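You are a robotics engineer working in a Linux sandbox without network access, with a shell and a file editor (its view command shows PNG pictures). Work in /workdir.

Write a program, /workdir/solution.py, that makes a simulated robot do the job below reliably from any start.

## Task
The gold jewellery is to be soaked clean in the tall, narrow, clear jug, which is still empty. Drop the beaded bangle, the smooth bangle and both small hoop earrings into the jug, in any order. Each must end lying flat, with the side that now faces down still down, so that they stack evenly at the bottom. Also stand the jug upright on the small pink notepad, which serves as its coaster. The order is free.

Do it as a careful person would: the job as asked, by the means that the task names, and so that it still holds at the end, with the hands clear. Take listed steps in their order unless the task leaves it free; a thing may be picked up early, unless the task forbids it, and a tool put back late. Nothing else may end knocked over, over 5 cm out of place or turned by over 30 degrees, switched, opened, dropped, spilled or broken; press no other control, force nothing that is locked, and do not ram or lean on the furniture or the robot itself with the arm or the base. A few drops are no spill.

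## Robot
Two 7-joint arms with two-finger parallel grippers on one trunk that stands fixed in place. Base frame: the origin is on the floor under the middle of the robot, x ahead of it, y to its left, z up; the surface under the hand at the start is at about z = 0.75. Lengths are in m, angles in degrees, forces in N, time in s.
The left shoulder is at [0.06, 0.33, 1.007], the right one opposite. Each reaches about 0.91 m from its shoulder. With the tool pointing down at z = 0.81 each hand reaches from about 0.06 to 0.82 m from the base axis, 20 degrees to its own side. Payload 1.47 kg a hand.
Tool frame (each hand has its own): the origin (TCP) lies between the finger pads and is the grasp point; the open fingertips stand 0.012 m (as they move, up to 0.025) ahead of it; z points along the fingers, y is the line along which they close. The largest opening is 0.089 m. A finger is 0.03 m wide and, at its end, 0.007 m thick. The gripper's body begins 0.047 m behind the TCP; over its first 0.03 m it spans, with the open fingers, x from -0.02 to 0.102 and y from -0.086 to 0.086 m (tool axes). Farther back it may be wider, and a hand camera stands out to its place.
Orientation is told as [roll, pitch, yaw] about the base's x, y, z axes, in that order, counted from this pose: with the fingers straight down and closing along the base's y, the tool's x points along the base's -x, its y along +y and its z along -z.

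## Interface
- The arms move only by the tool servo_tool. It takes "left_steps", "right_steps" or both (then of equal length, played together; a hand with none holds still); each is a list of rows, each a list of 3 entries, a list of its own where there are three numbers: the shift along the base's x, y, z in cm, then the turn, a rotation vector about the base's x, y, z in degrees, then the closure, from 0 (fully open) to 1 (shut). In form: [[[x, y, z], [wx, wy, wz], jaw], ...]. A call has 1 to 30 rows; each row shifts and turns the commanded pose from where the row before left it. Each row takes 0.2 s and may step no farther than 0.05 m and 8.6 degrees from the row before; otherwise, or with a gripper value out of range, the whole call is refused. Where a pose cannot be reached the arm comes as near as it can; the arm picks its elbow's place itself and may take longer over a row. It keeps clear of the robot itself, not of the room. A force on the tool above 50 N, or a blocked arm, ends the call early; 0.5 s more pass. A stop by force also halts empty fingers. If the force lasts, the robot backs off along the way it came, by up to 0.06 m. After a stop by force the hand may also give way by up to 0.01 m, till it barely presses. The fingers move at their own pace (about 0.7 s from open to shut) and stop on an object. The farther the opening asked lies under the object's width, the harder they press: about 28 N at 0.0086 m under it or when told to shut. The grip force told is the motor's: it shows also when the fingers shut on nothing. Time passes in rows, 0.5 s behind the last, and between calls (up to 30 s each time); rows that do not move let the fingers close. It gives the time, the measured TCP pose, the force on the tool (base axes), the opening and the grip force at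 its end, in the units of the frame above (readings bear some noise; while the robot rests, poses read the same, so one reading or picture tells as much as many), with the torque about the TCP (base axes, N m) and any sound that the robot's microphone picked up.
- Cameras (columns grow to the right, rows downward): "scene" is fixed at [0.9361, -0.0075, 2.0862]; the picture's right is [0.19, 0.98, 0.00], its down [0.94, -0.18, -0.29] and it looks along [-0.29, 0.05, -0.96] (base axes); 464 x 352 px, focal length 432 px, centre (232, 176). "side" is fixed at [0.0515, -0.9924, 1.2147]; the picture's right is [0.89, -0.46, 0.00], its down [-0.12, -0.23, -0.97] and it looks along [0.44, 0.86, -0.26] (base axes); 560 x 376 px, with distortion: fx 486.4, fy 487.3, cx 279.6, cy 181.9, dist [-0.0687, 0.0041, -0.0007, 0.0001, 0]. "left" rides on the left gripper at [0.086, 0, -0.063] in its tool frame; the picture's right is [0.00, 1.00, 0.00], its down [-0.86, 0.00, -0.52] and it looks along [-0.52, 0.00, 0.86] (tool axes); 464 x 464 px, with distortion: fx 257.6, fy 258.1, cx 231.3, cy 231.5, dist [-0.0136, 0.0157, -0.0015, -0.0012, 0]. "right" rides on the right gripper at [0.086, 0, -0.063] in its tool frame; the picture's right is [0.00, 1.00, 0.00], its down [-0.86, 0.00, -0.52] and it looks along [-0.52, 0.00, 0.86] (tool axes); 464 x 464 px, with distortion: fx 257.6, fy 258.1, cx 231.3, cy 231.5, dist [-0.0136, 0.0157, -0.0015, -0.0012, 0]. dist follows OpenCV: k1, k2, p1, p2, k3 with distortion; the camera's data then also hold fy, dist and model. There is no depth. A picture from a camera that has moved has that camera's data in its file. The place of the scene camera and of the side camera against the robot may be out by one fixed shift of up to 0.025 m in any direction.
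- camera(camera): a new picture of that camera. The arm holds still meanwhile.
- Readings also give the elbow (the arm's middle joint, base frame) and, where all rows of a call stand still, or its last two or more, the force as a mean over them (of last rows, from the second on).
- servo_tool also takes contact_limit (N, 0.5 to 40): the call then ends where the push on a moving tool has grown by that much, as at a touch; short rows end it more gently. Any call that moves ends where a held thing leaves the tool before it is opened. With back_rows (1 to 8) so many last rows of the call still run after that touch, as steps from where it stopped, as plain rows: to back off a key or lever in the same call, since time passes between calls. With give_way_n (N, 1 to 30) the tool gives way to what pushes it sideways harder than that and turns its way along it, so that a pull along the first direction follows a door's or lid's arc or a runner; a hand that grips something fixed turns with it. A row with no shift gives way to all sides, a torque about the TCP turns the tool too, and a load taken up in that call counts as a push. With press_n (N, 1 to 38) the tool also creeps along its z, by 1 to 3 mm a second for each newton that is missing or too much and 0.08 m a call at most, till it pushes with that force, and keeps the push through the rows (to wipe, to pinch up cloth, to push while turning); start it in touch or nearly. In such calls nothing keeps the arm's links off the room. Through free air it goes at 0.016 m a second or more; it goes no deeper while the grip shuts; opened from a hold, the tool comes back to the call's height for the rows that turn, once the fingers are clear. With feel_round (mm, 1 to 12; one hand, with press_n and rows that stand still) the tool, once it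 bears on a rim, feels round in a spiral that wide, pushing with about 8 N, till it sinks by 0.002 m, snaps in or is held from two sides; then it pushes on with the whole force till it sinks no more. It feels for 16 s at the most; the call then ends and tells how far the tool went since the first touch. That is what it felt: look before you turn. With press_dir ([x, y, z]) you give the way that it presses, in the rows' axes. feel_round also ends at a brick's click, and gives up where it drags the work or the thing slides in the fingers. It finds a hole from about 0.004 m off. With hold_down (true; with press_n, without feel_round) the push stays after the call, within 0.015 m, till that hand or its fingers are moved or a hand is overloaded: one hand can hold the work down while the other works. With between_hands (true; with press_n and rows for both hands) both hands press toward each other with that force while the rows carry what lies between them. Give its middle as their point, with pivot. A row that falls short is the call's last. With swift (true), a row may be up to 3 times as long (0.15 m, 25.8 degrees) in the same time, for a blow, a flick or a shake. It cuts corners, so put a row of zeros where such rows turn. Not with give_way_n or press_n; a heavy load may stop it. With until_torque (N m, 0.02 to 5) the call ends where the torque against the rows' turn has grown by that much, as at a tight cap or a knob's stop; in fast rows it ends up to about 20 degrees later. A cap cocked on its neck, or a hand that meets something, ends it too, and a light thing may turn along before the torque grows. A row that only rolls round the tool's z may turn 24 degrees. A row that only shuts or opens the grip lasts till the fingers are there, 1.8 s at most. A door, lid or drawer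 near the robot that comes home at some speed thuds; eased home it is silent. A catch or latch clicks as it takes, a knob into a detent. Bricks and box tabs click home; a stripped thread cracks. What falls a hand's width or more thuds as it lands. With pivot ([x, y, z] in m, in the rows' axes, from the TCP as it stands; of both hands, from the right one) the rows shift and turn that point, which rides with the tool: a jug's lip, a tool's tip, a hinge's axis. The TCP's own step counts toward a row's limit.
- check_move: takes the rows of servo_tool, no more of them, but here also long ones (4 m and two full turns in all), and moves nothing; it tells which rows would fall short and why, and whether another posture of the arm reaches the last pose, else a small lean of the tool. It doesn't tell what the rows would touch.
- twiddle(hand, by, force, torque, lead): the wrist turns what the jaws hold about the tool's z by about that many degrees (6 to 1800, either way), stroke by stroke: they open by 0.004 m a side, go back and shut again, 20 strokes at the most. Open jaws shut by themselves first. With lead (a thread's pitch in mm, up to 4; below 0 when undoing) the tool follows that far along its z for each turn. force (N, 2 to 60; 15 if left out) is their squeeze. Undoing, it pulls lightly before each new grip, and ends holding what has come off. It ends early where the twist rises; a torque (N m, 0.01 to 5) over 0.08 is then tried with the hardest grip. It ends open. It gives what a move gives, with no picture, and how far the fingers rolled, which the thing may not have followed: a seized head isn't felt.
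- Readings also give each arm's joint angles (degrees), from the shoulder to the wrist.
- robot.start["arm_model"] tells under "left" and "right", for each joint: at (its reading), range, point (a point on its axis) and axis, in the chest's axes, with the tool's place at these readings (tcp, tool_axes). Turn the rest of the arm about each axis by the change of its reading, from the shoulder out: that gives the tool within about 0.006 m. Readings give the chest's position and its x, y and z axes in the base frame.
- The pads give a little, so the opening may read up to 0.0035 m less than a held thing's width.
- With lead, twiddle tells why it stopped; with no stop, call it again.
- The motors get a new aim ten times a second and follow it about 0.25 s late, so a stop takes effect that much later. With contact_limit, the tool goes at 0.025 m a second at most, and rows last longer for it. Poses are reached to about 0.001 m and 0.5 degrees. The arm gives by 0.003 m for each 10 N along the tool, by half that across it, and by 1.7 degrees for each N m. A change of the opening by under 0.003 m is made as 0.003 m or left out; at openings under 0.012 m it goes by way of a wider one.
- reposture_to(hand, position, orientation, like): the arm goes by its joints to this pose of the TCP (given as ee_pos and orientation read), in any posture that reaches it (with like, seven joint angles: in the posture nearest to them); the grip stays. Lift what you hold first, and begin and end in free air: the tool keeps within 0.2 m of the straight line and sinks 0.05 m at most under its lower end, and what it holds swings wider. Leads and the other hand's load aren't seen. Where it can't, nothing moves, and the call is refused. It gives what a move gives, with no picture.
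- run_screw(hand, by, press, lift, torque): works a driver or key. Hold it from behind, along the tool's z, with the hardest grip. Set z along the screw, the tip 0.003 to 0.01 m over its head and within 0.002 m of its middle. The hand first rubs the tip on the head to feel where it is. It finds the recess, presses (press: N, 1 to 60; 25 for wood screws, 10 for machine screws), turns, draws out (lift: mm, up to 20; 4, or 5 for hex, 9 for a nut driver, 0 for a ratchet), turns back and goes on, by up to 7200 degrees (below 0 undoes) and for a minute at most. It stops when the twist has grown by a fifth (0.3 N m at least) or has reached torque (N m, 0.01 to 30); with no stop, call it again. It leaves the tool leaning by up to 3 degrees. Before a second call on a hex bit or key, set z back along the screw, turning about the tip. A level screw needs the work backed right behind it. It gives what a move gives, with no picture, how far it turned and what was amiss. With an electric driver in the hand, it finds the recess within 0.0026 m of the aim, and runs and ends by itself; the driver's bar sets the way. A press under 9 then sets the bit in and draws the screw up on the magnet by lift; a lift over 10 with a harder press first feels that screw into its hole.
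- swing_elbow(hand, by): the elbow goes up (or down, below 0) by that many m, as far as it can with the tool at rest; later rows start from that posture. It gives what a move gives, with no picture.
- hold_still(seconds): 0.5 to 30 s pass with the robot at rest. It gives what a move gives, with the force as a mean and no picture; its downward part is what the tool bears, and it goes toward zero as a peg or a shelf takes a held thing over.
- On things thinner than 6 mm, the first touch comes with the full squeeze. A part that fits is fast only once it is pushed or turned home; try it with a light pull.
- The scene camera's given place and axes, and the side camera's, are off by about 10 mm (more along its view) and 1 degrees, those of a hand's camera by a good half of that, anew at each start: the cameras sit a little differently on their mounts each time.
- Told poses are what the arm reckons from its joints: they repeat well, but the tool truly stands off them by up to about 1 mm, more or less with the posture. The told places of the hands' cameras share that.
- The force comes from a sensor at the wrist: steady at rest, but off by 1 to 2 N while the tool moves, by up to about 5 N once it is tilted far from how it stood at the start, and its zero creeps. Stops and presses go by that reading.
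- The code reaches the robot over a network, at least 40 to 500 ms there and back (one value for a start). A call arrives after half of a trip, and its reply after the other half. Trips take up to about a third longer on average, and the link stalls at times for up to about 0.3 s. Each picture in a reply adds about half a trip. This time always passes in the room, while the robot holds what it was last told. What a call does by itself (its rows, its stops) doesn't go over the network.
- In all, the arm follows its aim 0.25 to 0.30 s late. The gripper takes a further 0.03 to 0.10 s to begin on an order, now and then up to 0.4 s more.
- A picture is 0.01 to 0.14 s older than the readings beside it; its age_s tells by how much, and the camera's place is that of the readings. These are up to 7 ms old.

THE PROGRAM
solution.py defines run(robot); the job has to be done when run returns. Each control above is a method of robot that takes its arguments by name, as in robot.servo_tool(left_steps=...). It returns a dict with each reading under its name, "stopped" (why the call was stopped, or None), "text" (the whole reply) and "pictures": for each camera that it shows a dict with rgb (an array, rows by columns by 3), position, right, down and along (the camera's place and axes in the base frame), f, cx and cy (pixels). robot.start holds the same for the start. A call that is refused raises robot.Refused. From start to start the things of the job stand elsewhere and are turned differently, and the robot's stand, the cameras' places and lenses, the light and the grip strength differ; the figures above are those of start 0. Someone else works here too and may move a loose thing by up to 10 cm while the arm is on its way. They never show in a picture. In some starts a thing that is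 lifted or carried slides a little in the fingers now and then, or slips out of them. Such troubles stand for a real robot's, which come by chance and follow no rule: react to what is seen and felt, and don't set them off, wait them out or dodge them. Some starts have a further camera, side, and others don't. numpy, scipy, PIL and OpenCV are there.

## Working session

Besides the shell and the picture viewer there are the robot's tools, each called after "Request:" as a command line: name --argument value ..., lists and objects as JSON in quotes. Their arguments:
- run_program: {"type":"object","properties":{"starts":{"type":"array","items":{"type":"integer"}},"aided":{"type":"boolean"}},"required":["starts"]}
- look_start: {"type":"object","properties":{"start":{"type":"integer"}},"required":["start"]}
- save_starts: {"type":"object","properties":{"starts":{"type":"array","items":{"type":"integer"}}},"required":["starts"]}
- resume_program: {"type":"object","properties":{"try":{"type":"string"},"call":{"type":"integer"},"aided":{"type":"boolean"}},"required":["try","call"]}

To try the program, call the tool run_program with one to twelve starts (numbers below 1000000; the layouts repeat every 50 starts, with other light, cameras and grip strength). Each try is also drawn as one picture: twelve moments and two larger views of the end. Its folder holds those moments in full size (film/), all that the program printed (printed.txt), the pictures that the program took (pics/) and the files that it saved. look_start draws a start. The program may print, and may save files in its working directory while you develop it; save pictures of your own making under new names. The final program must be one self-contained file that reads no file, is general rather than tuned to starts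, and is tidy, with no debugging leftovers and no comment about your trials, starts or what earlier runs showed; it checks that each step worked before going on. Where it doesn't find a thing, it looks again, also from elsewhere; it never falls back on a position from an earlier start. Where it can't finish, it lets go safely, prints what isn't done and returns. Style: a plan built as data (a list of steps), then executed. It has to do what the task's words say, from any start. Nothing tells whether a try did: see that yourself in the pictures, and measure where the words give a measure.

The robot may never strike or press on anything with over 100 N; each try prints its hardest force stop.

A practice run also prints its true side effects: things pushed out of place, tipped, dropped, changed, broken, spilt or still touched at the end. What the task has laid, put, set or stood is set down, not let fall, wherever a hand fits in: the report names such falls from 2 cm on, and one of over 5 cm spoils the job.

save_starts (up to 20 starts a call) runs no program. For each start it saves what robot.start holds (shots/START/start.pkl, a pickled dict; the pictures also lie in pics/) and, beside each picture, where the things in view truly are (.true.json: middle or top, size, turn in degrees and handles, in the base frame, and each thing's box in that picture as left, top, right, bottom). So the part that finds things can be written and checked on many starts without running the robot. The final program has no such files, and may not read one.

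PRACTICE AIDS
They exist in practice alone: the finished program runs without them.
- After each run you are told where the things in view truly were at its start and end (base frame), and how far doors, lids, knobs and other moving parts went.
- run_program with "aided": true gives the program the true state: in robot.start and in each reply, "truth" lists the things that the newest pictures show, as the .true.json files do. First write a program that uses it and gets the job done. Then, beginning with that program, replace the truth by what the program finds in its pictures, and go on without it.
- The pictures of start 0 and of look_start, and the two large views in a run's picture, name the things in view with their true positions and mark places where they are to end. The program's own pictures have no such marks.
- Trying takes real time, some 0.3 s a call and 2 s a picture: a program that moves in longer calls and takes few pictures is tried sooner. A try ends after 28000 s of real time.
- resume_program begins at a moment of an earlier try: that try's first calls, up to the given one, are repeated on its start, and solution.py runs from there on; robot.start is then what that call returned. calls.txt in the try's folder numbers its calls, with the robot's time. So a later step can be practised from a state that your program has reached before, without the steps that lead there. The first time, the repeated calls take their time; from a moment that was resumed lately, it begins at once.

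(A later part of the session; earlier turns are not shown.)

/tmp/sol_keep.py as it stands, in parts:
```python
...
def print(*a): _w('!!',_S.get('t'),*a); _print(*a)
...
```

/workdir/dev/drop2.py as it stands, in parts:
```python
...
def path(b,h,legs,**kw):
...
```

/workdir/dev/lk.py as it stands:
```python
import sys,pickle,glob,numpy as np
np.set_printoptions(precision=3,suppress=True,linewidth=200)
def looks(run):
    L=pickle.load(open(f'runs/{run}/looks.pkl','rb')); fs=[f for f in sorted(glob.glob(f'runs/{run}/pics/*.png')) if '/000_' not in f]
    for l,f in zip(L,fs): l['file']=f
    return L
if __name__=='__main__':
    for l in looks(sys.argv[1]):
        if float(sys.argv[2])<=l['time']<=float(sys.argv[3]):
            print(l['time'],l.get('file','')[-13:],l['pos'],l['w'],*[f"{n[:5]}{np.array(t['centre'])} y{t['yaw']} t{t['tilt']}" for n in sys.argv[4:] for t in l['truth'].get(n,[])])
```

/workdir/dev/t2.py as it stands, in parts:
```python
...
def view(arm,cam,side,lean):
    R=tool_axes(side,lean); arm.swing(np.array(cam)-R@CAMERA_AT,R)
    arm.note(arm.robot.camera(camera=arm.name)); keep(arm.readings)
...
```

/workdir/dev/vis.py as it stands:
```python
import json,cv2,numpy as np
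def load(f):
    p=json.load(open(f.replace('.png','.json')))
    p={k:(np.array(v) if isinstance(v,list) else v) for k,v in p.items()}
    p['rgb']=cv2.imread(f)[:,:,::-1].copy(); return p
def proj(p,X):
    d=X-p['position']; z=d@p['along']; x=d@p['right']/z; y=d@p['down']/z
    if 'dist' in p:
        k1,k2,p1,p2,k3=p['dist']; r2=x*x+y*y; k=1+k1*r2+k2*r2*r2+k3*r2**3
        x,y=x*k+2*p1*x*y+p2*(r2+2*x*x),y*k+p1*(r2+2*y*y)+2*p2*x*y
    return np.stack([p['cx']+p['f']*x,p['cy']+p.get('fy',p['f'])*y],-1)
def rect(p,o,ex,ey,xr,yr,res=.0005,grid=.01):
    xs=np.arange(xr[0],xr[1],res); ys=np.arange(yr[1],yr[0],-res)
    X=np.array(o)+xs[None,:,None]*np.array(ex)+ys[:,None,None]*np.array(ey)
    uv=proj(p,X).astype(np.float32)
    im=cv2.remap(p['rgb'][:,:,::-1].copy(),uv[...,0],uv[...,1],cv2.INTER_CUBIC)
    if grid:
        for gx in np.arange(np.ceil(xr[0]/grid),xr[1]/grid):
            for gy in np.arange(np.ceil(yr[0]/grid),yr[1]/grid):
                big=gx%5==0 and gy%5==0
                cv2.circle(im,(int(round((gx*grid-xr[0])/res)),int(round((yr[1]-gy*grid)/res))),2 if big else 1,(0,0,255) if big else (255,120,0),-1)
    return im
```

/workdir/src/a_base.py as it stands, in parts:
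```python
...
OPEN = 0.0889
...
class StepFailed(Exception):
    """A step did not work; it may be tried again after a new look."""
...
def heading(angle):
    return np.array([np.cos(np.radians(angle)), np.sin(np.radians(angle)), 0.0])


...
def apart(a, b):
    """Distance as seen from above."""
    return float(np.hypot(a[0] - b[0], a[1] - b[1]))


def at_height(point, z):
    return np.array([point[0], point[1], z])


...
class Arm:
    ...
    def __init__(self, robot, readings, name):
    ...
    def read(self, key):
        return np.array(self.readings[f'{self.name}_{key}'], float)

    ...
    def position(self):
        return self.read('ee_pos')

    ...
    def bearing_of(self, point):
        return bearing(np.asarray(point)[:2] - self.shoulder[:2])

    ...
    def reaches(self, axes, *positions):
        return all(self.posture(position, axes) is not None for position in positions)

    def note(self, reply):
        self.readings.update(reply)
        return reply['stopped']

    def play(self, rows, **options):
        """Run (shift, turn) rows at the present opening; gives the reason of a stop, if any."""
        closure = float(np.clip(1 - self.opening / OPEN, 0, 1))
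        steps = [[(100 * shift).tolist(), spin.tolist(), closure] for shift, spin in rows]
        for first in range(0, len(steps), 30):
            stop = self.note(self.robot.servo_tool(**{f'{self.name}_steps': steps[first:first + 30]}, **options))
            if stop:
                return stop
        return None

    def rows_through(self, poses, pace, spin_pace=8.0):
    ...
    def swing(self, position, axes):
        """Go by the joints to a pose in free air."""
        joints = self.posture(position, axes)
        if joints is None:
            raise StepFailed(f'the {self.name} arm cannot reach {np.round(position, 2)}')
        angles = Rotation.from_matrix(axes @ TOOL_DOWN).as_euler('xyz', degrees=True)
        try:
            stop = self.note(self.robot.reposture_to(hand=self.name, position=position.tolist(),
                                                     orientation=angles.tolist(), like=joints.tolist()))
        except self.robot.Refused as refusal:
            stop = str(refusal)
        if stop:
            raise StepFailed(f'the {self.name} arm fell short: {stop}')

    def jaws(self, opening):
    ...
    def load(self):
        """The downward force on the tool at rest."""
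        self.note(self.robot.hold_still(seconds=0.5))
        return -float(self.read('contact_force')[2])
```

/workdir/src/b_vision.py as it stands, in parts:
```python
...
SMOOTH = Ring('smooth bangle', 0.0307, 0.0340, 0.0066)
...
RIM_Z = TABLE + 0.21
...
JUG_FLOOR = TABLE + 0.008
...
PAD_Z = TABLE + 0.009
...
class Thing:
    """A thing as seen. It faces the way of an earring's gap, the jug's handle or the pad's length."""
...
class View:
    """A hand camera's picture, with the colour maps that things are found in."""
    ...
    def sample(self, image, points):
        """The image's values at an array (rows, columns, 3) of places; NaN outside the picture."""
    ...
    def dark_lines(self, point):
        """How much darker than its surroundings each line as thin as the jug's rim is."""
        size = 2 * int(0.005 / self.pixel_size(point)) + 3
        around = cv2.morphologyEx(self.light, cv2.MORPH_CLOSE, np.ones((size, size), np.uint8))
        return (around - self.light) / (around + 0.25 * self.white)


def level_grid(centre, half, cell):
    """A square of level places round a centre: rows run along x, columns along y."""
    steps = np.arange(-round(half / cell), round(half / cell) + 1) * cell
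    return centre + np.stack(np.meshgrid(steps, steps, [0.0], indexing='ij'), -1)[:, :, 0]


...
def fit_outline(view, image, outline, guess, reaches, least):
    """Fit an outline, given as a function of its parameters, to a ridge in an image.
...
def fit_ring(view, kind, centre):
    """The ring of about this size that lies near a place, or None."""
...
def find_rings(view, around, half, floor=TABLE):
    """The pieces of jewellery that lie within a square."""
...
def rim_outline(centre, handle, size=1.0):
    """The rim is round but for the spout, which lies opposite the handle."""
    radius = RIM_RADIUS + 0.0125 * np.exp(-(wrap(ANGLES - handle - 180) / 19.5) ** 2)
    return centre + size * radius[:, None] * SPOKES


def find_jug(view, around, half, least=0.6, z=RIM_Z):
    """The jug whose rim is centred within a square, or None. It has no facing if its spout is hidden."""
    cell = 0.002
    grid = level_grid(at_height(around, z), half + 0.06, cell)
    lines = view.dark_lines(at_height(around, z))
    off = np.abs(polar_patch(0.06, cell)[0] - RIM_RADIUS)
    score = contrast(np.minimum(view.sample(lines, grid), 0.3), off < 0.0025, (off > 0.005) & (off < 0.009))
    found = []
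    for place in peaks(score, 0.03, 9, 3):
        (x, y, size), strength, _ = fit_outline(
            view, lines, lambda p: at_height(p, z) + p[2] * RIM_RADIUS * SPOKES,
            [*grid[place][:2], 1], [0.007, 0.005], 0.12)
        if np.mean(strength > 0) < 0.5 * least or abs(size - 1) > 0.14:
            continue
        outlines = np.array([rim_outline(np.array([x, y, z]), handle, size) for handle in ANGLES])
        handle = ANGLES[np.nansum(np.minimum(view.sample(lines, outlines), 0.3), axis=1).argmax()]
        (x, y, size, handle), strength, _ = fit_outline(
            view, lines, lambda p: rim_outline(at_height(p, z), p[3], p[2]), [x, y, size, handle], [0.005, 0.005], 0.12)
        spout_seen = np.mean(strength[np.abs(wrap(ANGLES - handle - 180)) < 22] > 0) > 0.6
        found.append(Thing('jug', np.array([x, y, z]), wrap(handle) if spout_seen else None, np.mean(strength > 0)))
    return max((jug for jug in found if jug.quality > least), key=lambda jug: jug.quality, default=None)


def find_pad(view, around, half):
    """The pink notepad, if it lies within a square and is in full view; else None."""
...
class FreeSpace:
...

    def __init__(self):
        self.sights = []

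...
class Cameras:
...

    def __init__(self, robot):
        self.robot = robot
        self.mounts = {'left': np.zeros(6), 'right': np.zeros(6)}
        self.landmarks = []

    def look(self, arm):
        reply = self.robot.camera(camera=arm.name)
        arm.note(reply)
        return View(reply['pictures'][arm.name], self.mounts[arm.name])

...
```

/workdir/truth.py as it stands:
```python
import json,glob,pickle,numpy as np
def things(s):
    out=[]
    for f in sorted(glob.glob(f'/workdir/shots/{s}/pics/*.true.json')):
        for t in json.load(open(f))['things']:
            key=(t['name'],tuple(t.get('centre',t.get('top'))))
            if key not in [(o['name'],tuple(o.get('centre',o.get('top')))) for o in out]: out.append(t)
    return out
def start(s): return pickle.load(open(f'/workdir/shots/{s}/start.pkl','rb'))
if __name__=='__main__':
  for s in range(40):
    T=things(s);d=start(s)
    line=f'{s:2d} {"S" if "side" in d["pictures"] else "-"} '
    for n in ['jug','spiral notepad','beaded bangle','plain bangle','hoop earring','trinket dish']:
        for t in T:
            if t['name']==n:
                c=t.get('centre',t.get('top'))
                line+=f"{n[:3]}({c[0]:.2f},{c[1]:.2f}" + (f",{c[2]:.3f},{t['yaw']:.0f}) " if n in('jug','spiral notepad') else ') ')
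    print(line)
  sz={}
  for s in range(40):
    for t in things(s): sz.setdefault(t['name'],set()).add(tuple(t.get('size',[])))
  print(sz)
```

View /tmp/m.png

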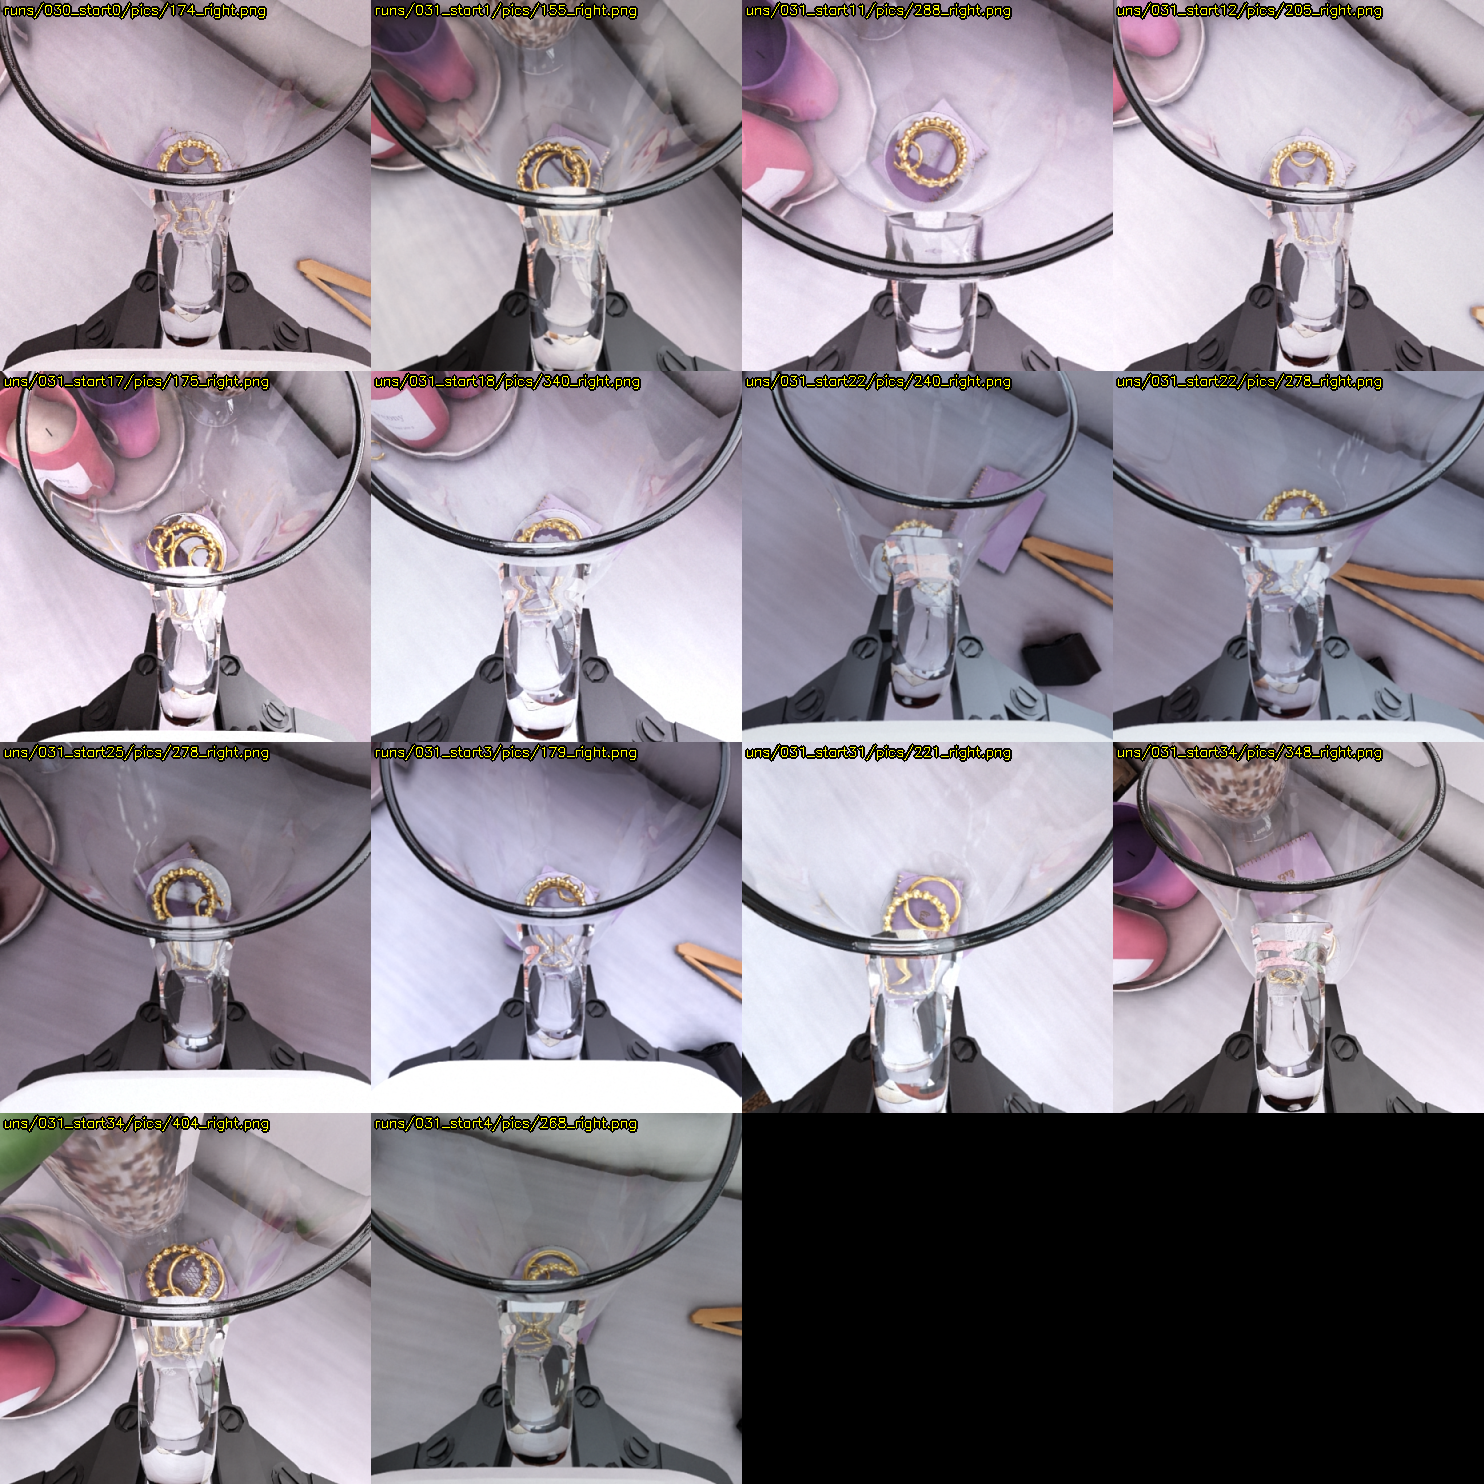

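```bash
cd /workdir; cat > dev/w2.py <<'E'
import sys,glob,time; sys.path[:0]=['/workdir','/workdir/dev']
from vis import load,rect
from lk import looks
exec(open('src/a_base.py').read()+open('src/b_vision.py').read())
ims=[]
for r in sorted(glob.glob('runs/03[01]_*')):
    r=r[5:]
    if r=='031_start7': continue
    L=looks(r)
    for k,l in enumerate(L[:-1]):
        if l['arm']=='right' and .007<l['w']<.02 and 'file' in l:
            l=L[k+1]
            v=View(load(l['file']),l['mount']); t=l['truth']['spiral notepad'][0]
            p=find_pad(v,np.array(t['centre']),.11)
            g=level_grid(at_height(t['centre'],PAD_Z),.11,.001)
            im=np.dstack([v.sample(v.picture['rgb'][...,c],g) for c in (2,1,0)]); li=np.clip(v.sample(v.lilac,g)*1000+60,0,255)
            ims.append(np.nan_to_num(np.vstack([im,np.dstack([li]*3)])).astype(np.uint8))
            print(r,l['time'],l['file'],t['centre'],p and (p.centre-t['centre']).round(3))
cv2.imwrite('/tmp/m.png',np.vstack([np.hstack(ims[:7]),np.hstack(ims[7:14])]))
E
python3 dev/w2.py
```

```text
030_start0 239.2 runs/030_start0/pics/182_right.png [0.914, -0.126, 0.754] None
031_start1 225.2 runs/031_start1/pics/163_right.png [0.78, 0.109, 0.754] None
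031_start11 433.5 runs/031_start11/pics/295_right.png [0.869, 0.088, 0.754] None
031_start12 292.4 runs/031_start12/pics/213_right.png [0.879, -0.048, 0.754] None
031_start17 240.6 runs/031_start17/pics/183_right.png [0.831, 0.12, 0.754] None
031_start18 735.5 runs/031_start18/pics/348_right.png [0.839, -0.008, 0.754] None
031_start22 396.4 runs/031_start22/pics/248_right.png [0.92, -0.261, 0.754] [ 0.    -0.003  0.005]
031_start22 468.5 runs/031_start22/pics/286_right.png [0.92, -0.261, 0.754] None
031_start25 428.9 runs/031_start25/pics/285_right.png [0.885, -0.011, 0.754] None
031_start3 244.1 runs/031_start3/pics/186_right.png [0.891, -0.147, 0.754] None
031_start31 445.8 runs/031_start31/pics/229_right.png [0.625, -0.054, 0.754] None
031_start34 529.1 runs/031_start34/pics/355_right.png [0.812, 0.193, 0.754] [0.002 0.    0.005]
031_start34 630.8 runs/031_start34/pics/411_right.png [0.812, 0.193, 0.754] [0.1   0.007 0.005]
031_start4 412.1 runs/031_start4/pics/275_right.png [0.897, -0.124, 0.754] None
```

View /tmp/m.png

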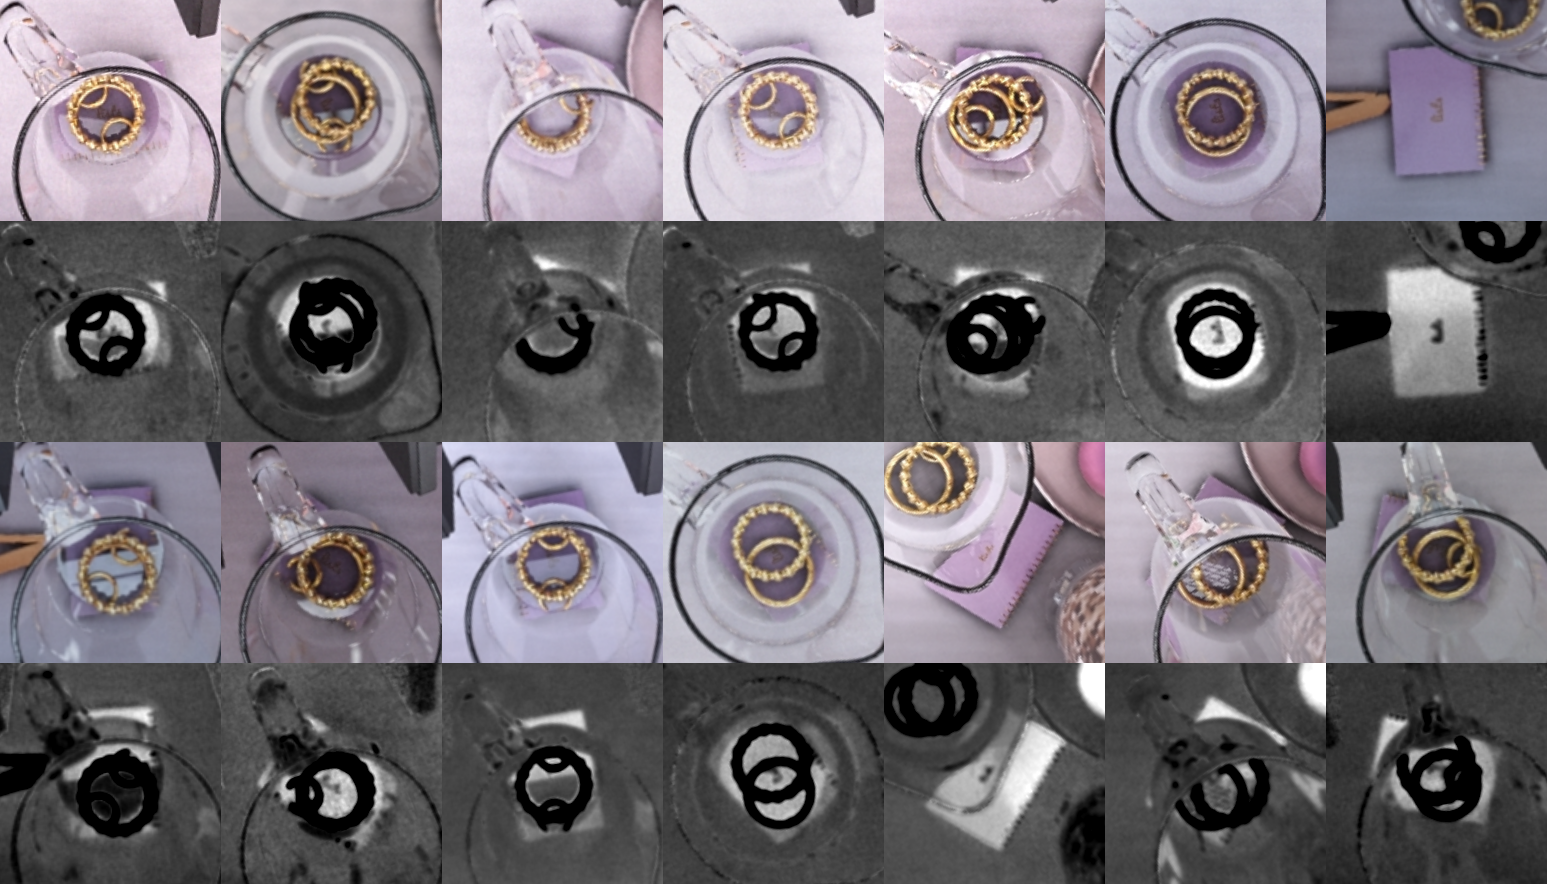

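```bash
cd /workdir; python3 - <<'E'
from truth import things
import numpy as np
for s in (0,18,9):
    print(s,[ (t['name'],np.round(t.get('centre',t.get('top')),3).tolist(),np.round(t.get('size',[]),3).tolist()) for t in things(s)])
E
cat > dev/w3.py <<'E'
import sys,glob,time; sys.path[:0]=['/workdir','/workdir/dev']
from vis import load,rect
from lk import looks
exec(open('src/a_base.py').read()+open('src/b_vision.py').read())
rng=np.random.default_rng(0)
def fit_rim(view,c,facing):
    (x,y,size),s,_=fit_outline(view,view.dark_lines(c),lambda p:rim_outline(at_height(p,RIM_Z),facing,p[2]),[*c[:2],1],[.006,.004],.12)
    return np.array([x,y,RIM_Z]),size,np.mean(s>0)
for r in sorted(glob.glob('runs/03[01]_*')):
    r=r[5:]
    if r=='031_start7': continue
    L=looks(r); out=[]
    for l in L:
        if 'water jug' not in l['truth'] or 'file' not in l: continue
        j=l['truth']['water jug'][0]; c=at_height(j['centre'],RIM_Z)-.024*heading(j['yaw'])
        if l['arm']=='left' and l['w']<.08 and apart(l['pos'],c)<.05 and l['pos'][2]<1.04:
            v=View(load(l['file']),l['mount'])
            p,size,q=fit_rim(v,c+[*rng.normal(0,.0015,2),0],j['yaw'])
            p2,size2,q2=fit_rim(v,c+.012*heading(rng.uniform(0,360)),j['yaw'])
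            p3,size3,q3=fit_rim(v,c+.04*heading(rng.uniform(0,360)),j['yaw'])
            out.append(f"z{l['pos'][2]:.2f} w{l['w']*1000:.0f} e({(p-c)[0]*1000:.1f},{(p-c)[1]*1000:.1f}) s{size:.2f} q{q:.2f} |{q2:.2f},{size2:.2f},{apart(p2,c)*1000:.0f} |{q3:.2f}")
    print(r); print('\n'.join('    '+' ;; '.join(out[i:i+2]) for i in range(0,len(out),2)))
E
python3 dev/w3.py
```

```text
0 [('beaded bangle', [0.637, 0.208, 0.755], [0.083, 0.083, 0.014]), ('jug', [0.65, -0.118, 0.758], [0.079, 0.079]), ('plain bangle', [0.425, 0.279, 0.753], [0.072, 0.072, 0.008]), ('hoop earring', [0.507, 0.309, 0.752], [0.035, 0.038, 0.006]), ('hoop earring', [0.416, 0.135, 0.752], [0.035, 0.038, 0.006]), ('water jug', [0.674, -0.116, 0.855], [0.175, 0.119, 0.21]), ('spiral notepad', [0.914, -0.126, 0.754], [0.125, 0.088, 0.009]), ('trinket dish', [0.643, 0.365, 0.759], [0.108, 0.092, 0.018]), ('notebook cover', [0.49, -0.473, 0.757], [])]
18 [('beaded bangle', [0.672, 0.275, 0.755], [0.083, 0.083, 0.014]), ('jug', [0.696, -0.168, 0.758], [0.079, 0.079]), ('plain bangle', [0.453, 0.191, 0.753], [0.072, 0.072, 0.008]), ('hoop earring', [0.727, 0.25, 0.752], [0.035, 0.038, 0.006]), ('hoop earring', [0.572, 0.154, 0.752], [0.035, 0.038, 0.006]), ('water jug', [0.695, -0.192, 0.855], [0.175, 0.119, 0.21]), ('spiral notepad', [0.839, -0.008, 0.754], [0.125, 0.088, 0.009]), ('trinket dish', [0.693, 0.365, 0.759], [0.108, 0.092, 0.018]), ('scented candle', [0.818, 0.247, 0.806], [0.088, 0.088, 0.1]), ('scented candle', [0.862, 0.342, 0.806], [0.086, 0.086, 0.1])]
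9 [('beaded bangle', [0.622, 0.325, 0.755], [0.083, 0.083, 0.014]), ('jug', [0.492, 0.051, 0.758], [0.079, 0.079]), ('plain bangle', [0.497, 0.313, 0.753], [0.072, 0.072, 0.008]), ('hoop earring', [0.677, 0.3, 0.752], [0.035, 0.038, 0.006]), ('hoop earring', [0.534, 0.221, 0.752], [0.035, 0.038, 0.006]), ('water jug', [0.507, 0.032, 0.855], [0.175, 0.119, 0.21]), ('spiral notepad', [0.807, -0.033, 0.754], [0.125, 0.088, 0.009]), ('notebook cover', [0.49, -0.423, 0.757], [])]
030_start0
    z1.02 w35 e(1.1,0.8) s1.00 q0.61 |0.21,0.97,10 |0.00 ;; z0.99 w35 e(0.7,0.4) s1.01 q0.58 |0.42,1.04,2 |0.00
    z0.99 w35 e(0.3,0.5) s1.02 q0.56 |0.17,1.00,9 |0.00 ;; z1.02 w36 e(-0.1,0.6) s1.02 q0.79 |0.19,1.01,14 |0.00
    z0.99 w36 e(0.3,0.5) s1.01 q0.64 |0.22,1.01,10 |0.00 ;; z1.02 w63 e(0.5,0.6) s1.01 q0.65 |0.12,0.99,9 |0.00
    z0.98 w63 e(2.4,0.4) s0.98 q0.64 |0.19,1.00,15 |0.00 ;; z0.98 w63 e(0.7,0.5) s1.01 q0.53 |0.22,1.00,13 |0.00
    z1.02 w73 e(-0.1,1.0) s1.02 q0.79 |0.72,1.02,1 |0.00 ;; z0.98 w73 e(-0.6,0.5) s1.02 q0.62 |0.12,0.97,11 |0.00
    z0.98 w73 e(-0.9,-0.2) s1.01 q0.56 |0.15,1.01,12 |0.00
031_start1
    z1.02 w35 e(0.3,0.1) s1.02 q0.64 |0.12,0.99,9 |0.00 ;; z0.99 w35 e(0.3,-0.2) s1.02 q0.71 |0.26,1.03,5 |0.00
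    z1.02 w36 e(0.8,0.2) s1.02 q0.62 |0.17,1.02,9 |0.00 ;; z0.99 w36 e(0.1,0.2) s1.03 q0.54 |0.54,1.03,0 |0.00
    z1.02 w63 e(1.0,0.1) s1.01 q0.60 |0.00,1.00,13 |0.14 ;; z0.99 w63 e(0.6,0.2) s1.02 q0.57 |0.22,1.00,13 |0.00
    z1.02 w74 e(0.1,0.7) s1.03 q0.81 |0.00,1.01,11 |0.11 ;; z0.98 w74 e(-0.9,-1.2) s0.99 q0.49 |0.17,1.00,12 |0.14
    z0.98 w74 e(-0.3,-0.4) s1.01 q0.40 |0.17,0.97,12 |0.14
031_start11
    z1.02 w36 e(-2.4,-2.5) s1.01 q0.82 |0.72,1.00,4 |0.00 ;; z0.99 w36 e(-0.9,-2.0) s1.01 q0.72 |0.72,1.01,2 |0.00
    z1.02 w66 e(1.2,-1.6) s0.98 q0.61 |0.25,1.01,7 |0.00 ;; z0.98 w66 e(1.5,-2.1) s0.97 q0.62 |0.21,0.99,11 |0.00
    z0.98 w66 e(0.2,-1.7) s1.00 q0.36 |0.00,1.00,12 |0.00 ;; z1.01 w76 e(-0.8,-1.0) s1.01 q0.61 |0.00,1.00,11 |0.00
    z0.98 w76 e(-0.7,-1.9) s1.01 q0.44 |0.17,0.99,15 |0.00 ;; z0.98 w76 e(1.0,-2.2) s0.98 q0.42 |0.28,0.97,8 |0.00
031_start12
    z1.02 w36 e(0.6,0.5) s1.02 q0.64 |0.19,1.01,9 |0.00 ;; z0.99 w36 e(0.8,-0.0) s1.02 q0.51 |0.00,1.00,11 |0.00
    z1.02 w36 e(-0.9,-1.0) s1.02 q0.79 |0.18,1.03,10 |0.00 ;; z0.99 w36 e(-0.7,-1.4) s1.03 q0.72 |0.00,1.00,12 |0.00
    z0.99 w36 e(-0.6,-1.4) s1.03 q0.72 |0.25,1.05,7 |0.00 ;; z1.01 w67 e(0.1,0.4) s1.01 q0.61 |0.00,1.00,12 |0.00
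    z0.98 w67 e(1.2,0.5) s0.99 q0.67 |0.17,0.96,12 |0.11 ;; z1.01 w72 e(-1.0,0.7) s1.02 q0.57 |0.00,0.99,12 |0.28
    z0.98 w72 e(-0.1,0.3) s1.00 q0.57 |0.15,0.97,13 |0.00
031_start17
    z1.02 w36 e(-1.4,-0.4) s1.02 q0.72 |0.00,1.02,13 |0.00 ;; z0.99 w36 e(-1.1,-0.6) s1.03 q0.64 |0.11,1.03,11 |0.00
    z1.02 w36 e(-0.7,-0.6) s1.01 q0.64 |0.28,0.97,6 |0.00 ;; z0.99 w36 e(-1.2,-0.2) s1.02 q0.57 |0.00,0.98,10 |0.00
    z1.02 w67 e(-1.0,-0.6) s1.01 q0.61 |0.00,1.00,12 |0.00 ;; z0.98 w67 e(0.5,-1.3) s0.99 q0.64 |0.25,1.02,10 |0.00
    z0.98 w67 e(1.2,-1.6) s0.97 q0.65 |0.28,0.98,9 |0.00 ;; z1.01 w77 e(-1.4,-0.3) s1.02 q0.83 |0.36,1.02,2 |0.00
    z0.98 w77 e(-3.3,-2.2) s0.98 q0.49 |0.22,0.96,7 |0.00 ;; z0.98 w77 e(-3.3,-2.3) s0.98 q0.47 |0.22,0.95,13 |0.00
031_start18
    z1.02 w68 e(0.8,0.2) s1.01 q0.57 |0.24,1.01,6 |0.31 ;; z0.98 w68 e(1.9,0.3) s0.99 q0.54 |0.00,1.00,12 |0.11
    z1.01 w74 e(-0.6,0.3) s1.03 q0.74 |0.14,0.97,10 |0.28 ;; z0.98 w74 e(0.5,-0.6) s1.00 q0.47 |0.25,0.97,8 |0.00
031_start22
    z1.02 w36 e(-1.1,2.3) s1.02 q0.79 |0.26,1.01,10 |0.00 ;; z0.99 w36 e(0.3,1.0) s0.99 q0.54 |0.46,1.02,3 |0.14
    z0.99 w36 e(-0.6,1.9) s1.01 q0.53 |0.22,1.01,10 |0.00 ;; z1.02 w35 e(-0.4,0.8) s1.01 q0.58 |0.21,1.01,10 |0.00
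    z0.99 w35 e(-0.7,0.8) s1.01 q0.58 |0.12,0.99,13 |0.00 ;; z1.02 w63 e(-0.8,1.0) s1.02 q0.57 |0.00,1.00,12 |0.00
    z0.98 w63 e(-0.1,0.8) s1.00 q0.62 |0.00,1.02,14 |0.00 ;; z0.98 w63 e(-0.0,0.5) s1.00 q0.68 |0.17,0.99,12 |0.00
    z1.01 w76 e(0.0,1.4) s1.02 q0.78 |0.00,0.99,10 |0.00 ;; z0.98 w76 e(-1.1,0.6) s0.99 q0.49 |0.17,0.97,10 |0.00
031_start25
    z1.02 w36 e(-0.8,0.8) s1.01 q0.60 |0.19,0.98,6 |0.00 ;; z0.99 w36 e(-1.1,0.8) s1.01 q0.50 |0.00,1.00,13 |0.18
    z1.02 w63 e(-1.5,0.1) s1.01 q0.60 |0.17,1.02,12 |0.00 ;; z0.98 w63 e(0.0,0.8) s0.99 q0.65 |0.14,0.98,7 |0.00
    z1.01 w76 e(-1.4,0.4) s1.01 q0.68 |0.31,0.96,5 |0.00 ;; z0.98 w76 e(-0.5,0.9) s1.00 q0.54 |0.12,0.96,10 |0.00
    z0.98 w76 e(-0.0,1.2) s0.98 q0.56 |0.17,1.00,10 |0.00
031_start3
    z1.02 w35 e(1.6,-0.5) s1.01 q0.60 |0.19,0.99,9 |0.00 ;; z0.99 w35 e(0.6,-1.6) s0.99 q0.26 |0.19,0.95,9 |0.22
    z1.02 w36 e(0.1,0.1) s1.02 q0.75 |0.14,1.02,13 |0.00 ;; z0.99 w36 e(-0.2,-0.3) s1.03 q0.78 |0.24,0.98,8 |0.00
    z1.02 w63 e(0.8,-0.4) s1.02 q0.54 |0.40,1.01,2 |0.00 ;; z0.98 w63 e(2.0,-0.6) s1.00 q0.64 |0.15,1.01,12 |0.00
    z0.98 w63 e(2.8,-0.5) s0.98 q0.57 |0.19,0.96,8 |0.00 ;; z1.01 w77 e(0.8,-0.4) s1.01 q0.53 |0.19,0.98,11 |0.00
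    z0.98 w77 e(2.1,-1.0) s1.00 q0.46 |0.25,0.96,10 |0.00
031_start31
    z1.02 w63 e(-2.2,-0.4) s1.03 q0.62 |0.26,1.06,7 |0.00 ;; z0.98 w63 e(-0.4,-1.6) s0.99 q0.61 |0.28,0.98,10 |0.00
    z0.98 w63 e(-1.2,-0.7) s1.01 q0.49 |0.19,0.99,8 |0.00 ;; z1.02 w72 e(-0.9,-0.0) s1.03 q0.86 |0.14,1.01,12 |0.00
    z0.98 w72 e(-2.3,-0.4) s1.01 q0.50 |0.19,0.96,11 |0.00 ;; z0.98 w72 e(-2.4,-0.9) s1.00 q0.49 |0.15,1.00,14 |0.00
031_start34
    z1.02 w32 e(-0.5,0.7) s1.02 q0.92 |0.00,0.97,12 |0.00 ;; z0.99 w32 e(-0.8,0.9) s1.03 q0.76 |0.75,1.03,1 |0.00
    z1.02 w68 e(-0.7,0.0) s1.02 q0.89 |0.78,1.02,1 |0.25 ;; z0.98 w68 e(-0.4,0.1) s1.02 q0.61 |0.17,1.00,3 |0.00
    z0.98 w68 e(-0.5,-0.4) s1.03 q0.62 |0.21,0.95,12 |0.19 ;; z0.98 w68 e(-0.4,-0.3) s1.03 q0.58 |0.12,0.98,10 |0.00
    z1.01 w77 e(-0.8,-0.3) s1.02 q0.92 |0.19,0.98,13 |0.21 ;; z0.98 w77 e(0.2,-0.2) s1.01 q0.57 |0.28,0.97,8 |0.00
031_start4
    z1.02 w36 e(-0.4,-0.4) s1.02 q0.89 |0.22,0.96,8 |0.00 ;; z0.99 w36 e(-0.7,0.1) s1.03 q0.85 |0.14,1.01,8 |0.00
    z1.02 w63 e(-0.9,0.3) s1.02 q0.92 |0.65,1.02,1 |0.00 ;; z0.98 w63 e(1.9,-0.8) s0.98 q0.60 |0.18,1.00,11 |0.11
    z0.98 w63 e(-0.1,-0.4) s1.01 q0.49 |0.24,0.98,10 |0.00 ;; z1.01 w76 e(-0.5,0.2) s1.02 q0.86 |0.00,1.00,12 |0.00
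    z0.98 w76 e(-0.7,-0.3) s1.02 q0.54 |0.22,0.96,8 |0.00
```

```bash
cd /workdir; cp -r src src_v1; python3 - <<'E'
import re
a=open('src/a_base.py').read()
a=a.replace('''    def note(self, reply):
        self.readings.update(reply)
        return reply['stopped']

    def play(self, rows, **options):
        """Run (shift, turn) rows at the present opening; gives the reason of a stop, if any."""
        closure = float(np.clip(1 - self.opening / OPEN, 0, 1))
        steps = [[(100 * shift).tolist(), spin.tolist(), closure] for shift, spin in rows]
        for first in range(0, len(steps), 30):
            stop = self.note(self.robot.servo_tool(**{f'{self.name}_steps': steps[first:first + 30]}, **options))
            if stop:
                return stop
        return None
''','''    def above(self, position, axes, z):
        """The place at a height over a position, drawn toward the shoulder as far as reach demands."""
        inward = -heading(self.bearing_of(position))
        places = (at_height(position + back * inward, z) for back in np.arange(0, 0.11, 0.02))
        return next((place for place in places if self.reaches(axes, place)), None)

    def call(self, control, **arguments):
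        """Use one of the robot's controls and keep its readings."""
        try:
            reply = control(**arguments)
        except self.robot.Refused as refusal:
            raise StepFailed(f'a call for the {self.name} arm was refused: {refusal}') from None
        self.readings.update(reply)
        return reply

    def play(self, rows, **options):
        """Run (shift, turn) rows at the present opening; gives the reason of a stop, if any."""
        closure = float(np.clip(1 - self.opening / OPEN, 0, 1))
        steps = [[(100 * shift).tolist(), spin.tolist(), closure] for shift, spin in rows]
        for first in range(0, len(steps), 30):
            stop = self.call(self.robot.servo_tool, **{f'{self.name}_steps': steps[first:first + 30]}, **options)['stopped']
            if stop:
                return stop
        return None
''')
a=a.replace('''        try:
            stop = self.note(self.robot.reposture_to(hand=self.name, position=position.tolist(),
                                                     orientation=angles.tolist(), like=joints.tolist()))
        except self.robot.Refused as refusal:
            stop = str(refusal)
        if stop:
''','''        stop = self.call(self.robot.reposture_to, hand=self.name, position=position.tolist(),
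                         orientation=angles.tolist(), like=joints.tolist())['stopped']
        if stop:
''')
a=a.replace("self.note(self.robot.hold_still(seconds=0.5))","self.call(self.robot.hold_still, seconds=0.5)")
open('src/a_base.py','w').write(a)

b=open('src/b_vision.py').read()
b=b.replace('''        reply = self.robot.camera(camera=arm.name)
        arm.note(reply)
''','''        reply = arm.call(arm.robot.camera, camera=arm.name)
''')
b=b.replace('''    def __init__(self, robot):
        self.robot = robot
        self.mounts''','''    def __init__(self):
        self.mounts''')
b=b.replace('''def find_jug(view, around, half, least=0.6, z=RIM_Z):''','''def fit_rim(view, jug):
    """The middle of the jug's rim as seen past the fingers, or None if it is not where it was."""
    (x, y, size), strength, _ = fit_outline(
        view, view.dark_lines(jug.centre), lambda p: rim_outline(at_height(p, RIM_Z), jug.facing, p[2]),
        [*jug.centre[:2], 1], [0.006, 0.004], 0.12)
    centre = np.array([x, y, RIM_Z])
    return Thing('jug', centre, jug.facing, np.mean(strength > 0)) if apart(centre, jug.centre) < 0.006 and abs(size - 1) < 0.06 else None


def find_jug(view, around, half, least=0.6, z=RIM_Z):''')
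open('src/b_vision.py','w').write(b)
E
cat > dev/w4.py <<'E'
import sys,glob,time; sys.path[:0]=['/workdir','/workdir/dev']
from vis import load,rect
from lk import looks
exec(open('src/a_base.py').read()+open('src/b_vision.py').read())
N={'hoop earring':'h','plain bangle':'s','beaded bangle':'b'}
for r in sorted(glob.glob('runs/03[01]_*')):
    r=r[5:]
    if r=='031_start7': continue
    L=looks(r); print(r); last=None
    for l in L:
        if 'water jug' not in l['truth'] or 'file' not in l: continue
        j=l['truth']['water jug'][0]; c=at_height(j['centre'],RIM_Z)-.024*heading(j['yaw'])
        if l['arm']=='left' and apart(l['eye'],c)<.05 and abs(l['eye'][2]-1.15)<.02:
            v=View(load(l['file']),l['mount'])
            tr=[(N[n],((np.array(t['centre'])-c)[:2]*1000).round().tolist()) for n in N for t in l['truth'].get(n,[]) if apart(t['centre'],c)<.05]
            if len(tr) not in (1,3) or len(tr)==last: continue
            last=len(tr)
            f=find_rings(v,c,.03,JUG_FLOOR+(.0046 if len(tr)==3 else 0))
            print('   ',tr,'|',[(x.kind.name[0],((x.centre-c)[:2]*1000).round().tolist(),round(x.quality,2)) for x in f], '|', (lambda x:x and ((x.centre-c)[:2]*1000).round())(fit_ring(v,SMOOTH,at_height(c,JUG_FLOOR+.008))))
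E
python3 dev/w4.py | sed 's/np.float64//g'
```

```text
030_start0
    [('h', [20.0, 17.0])] | [('h', [20.0, 18.0], (0.86))] | None
    [('h', [20.0, 17.0]), ('h', [-18.0, -19.0]), ('s', [3.0, 1.0])] | [('s', [2.0, 2.0], (0.89)), ('h', [17.0, 17.0], (0.64)), ('h', [-19.0, -19.0], (0.68))] | [2. 2.]
031_start1
    [('h', [3.0, -33.0])] | [('h', [3.0, -33.0], (0.86))] | None
    [('h', [3.0, -33.0]), ('h', [-0.0, 28.0]), ('s', [3.0, 1.0])] | [('s', [3.0, 1.0], (0.93)), ('h', [1.0, 29.0], (0.57)), ('h', [3.0, -33.0], (0.57))] | [3. 1.]
031_start11
    [('h', [-16.0, 17.0])] | [('h', [-17.0, 17.0], (0.83))] | None
    [('h', [-16.0, 17.0]), ('s', [3.0, -2.0]), ('b', [6.0, -1.0])] | [('b', [3.0, -2.0], (0.94))] | [ 3. -2.]
031_start12
    [('h', [20.0, 19.0])] | [('h', [20.0, 21.0], (0.89))] | None
    [('h', [20.0, 19.0]), ('h', [-16.0, -19.0]), ('s', [1.0, 0.0])] | [('s', [0.0, 0.0], (0.75))] | [0. 0.]
031_start17
    [('h', [10.0, -20.0])] | [('h', [9.0, -22.0], (0.92))] | None
    [('h', [10.0, -19.0]), ('h', [-17.0, 31.0]), ('s', [6.0, -14.0])] | [('h', [-19.0, 30.0], (0.65)), ('h', [9.0, -20.0], (0.67))] | [  4. -14.]
031_start18
    [('s', [1.0, -0.0])] | [('s', [2.0, 0.0], (1.0))] | [1. 0.]
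031_start22
    [('h', [-25.0, 0.0])] | [('h', [-27.0, 1.0], (0.9))] | None
    [('h', [34.0, 3.0]), ('h', [-25.0, 0.0]), ('s', [2.0, 0.0])] | [('h', [33.0, 4.0], (0.79))] | [1. 0.]
031_start25
    [('h', [-27.0, 3.0])] | [('h', [-29.0, 4.0], (0.89))] | None
    [('h', [-27.0, 3.0]), ('s', [1.0, -0.0]), ('b', [5.0, 4.0])] | [('b', [1.0, 3.0], (0.83))] | [1. 3.]
031_start3
    [('h', [33.0, 8.0])] | [('h', [35.0, 7.0], (0.92))] | None
    [('h', [-29.0, -4.0]), ('h', [33.0, 8.0]), ('s', [0.0, -0.0])] | [('s', [1.0, -1.0], (0.89)), ('h', [-29.0, -4.0], (0.76)), ('h', [35.0, 7.0], (0.76))] | [ 1. -1.]
031_start31
    [('s', [2.0, -2.0])] | [('s', [0.0, -4.0], (1.0))] | [ 0. -4.]
031_start34
    [('h', [-26.0, -6.0])] | [('h', [-27.0, -6.0], (0.92))] | None
    [('h', [-26.0, -6.0]), ('s', [12.0, -5.0]), ('b', [-1.0, 12.0])] | [] | None
031_start4
    [('h', [8.0, 20.0])] | [('h', [7.0, 21.0], (0.86))] | None
    [('h', [8.0, 20.0]), ('s', [10.0, 1.0]), ('b', [-13.0, -6.0])] | [] | None
```

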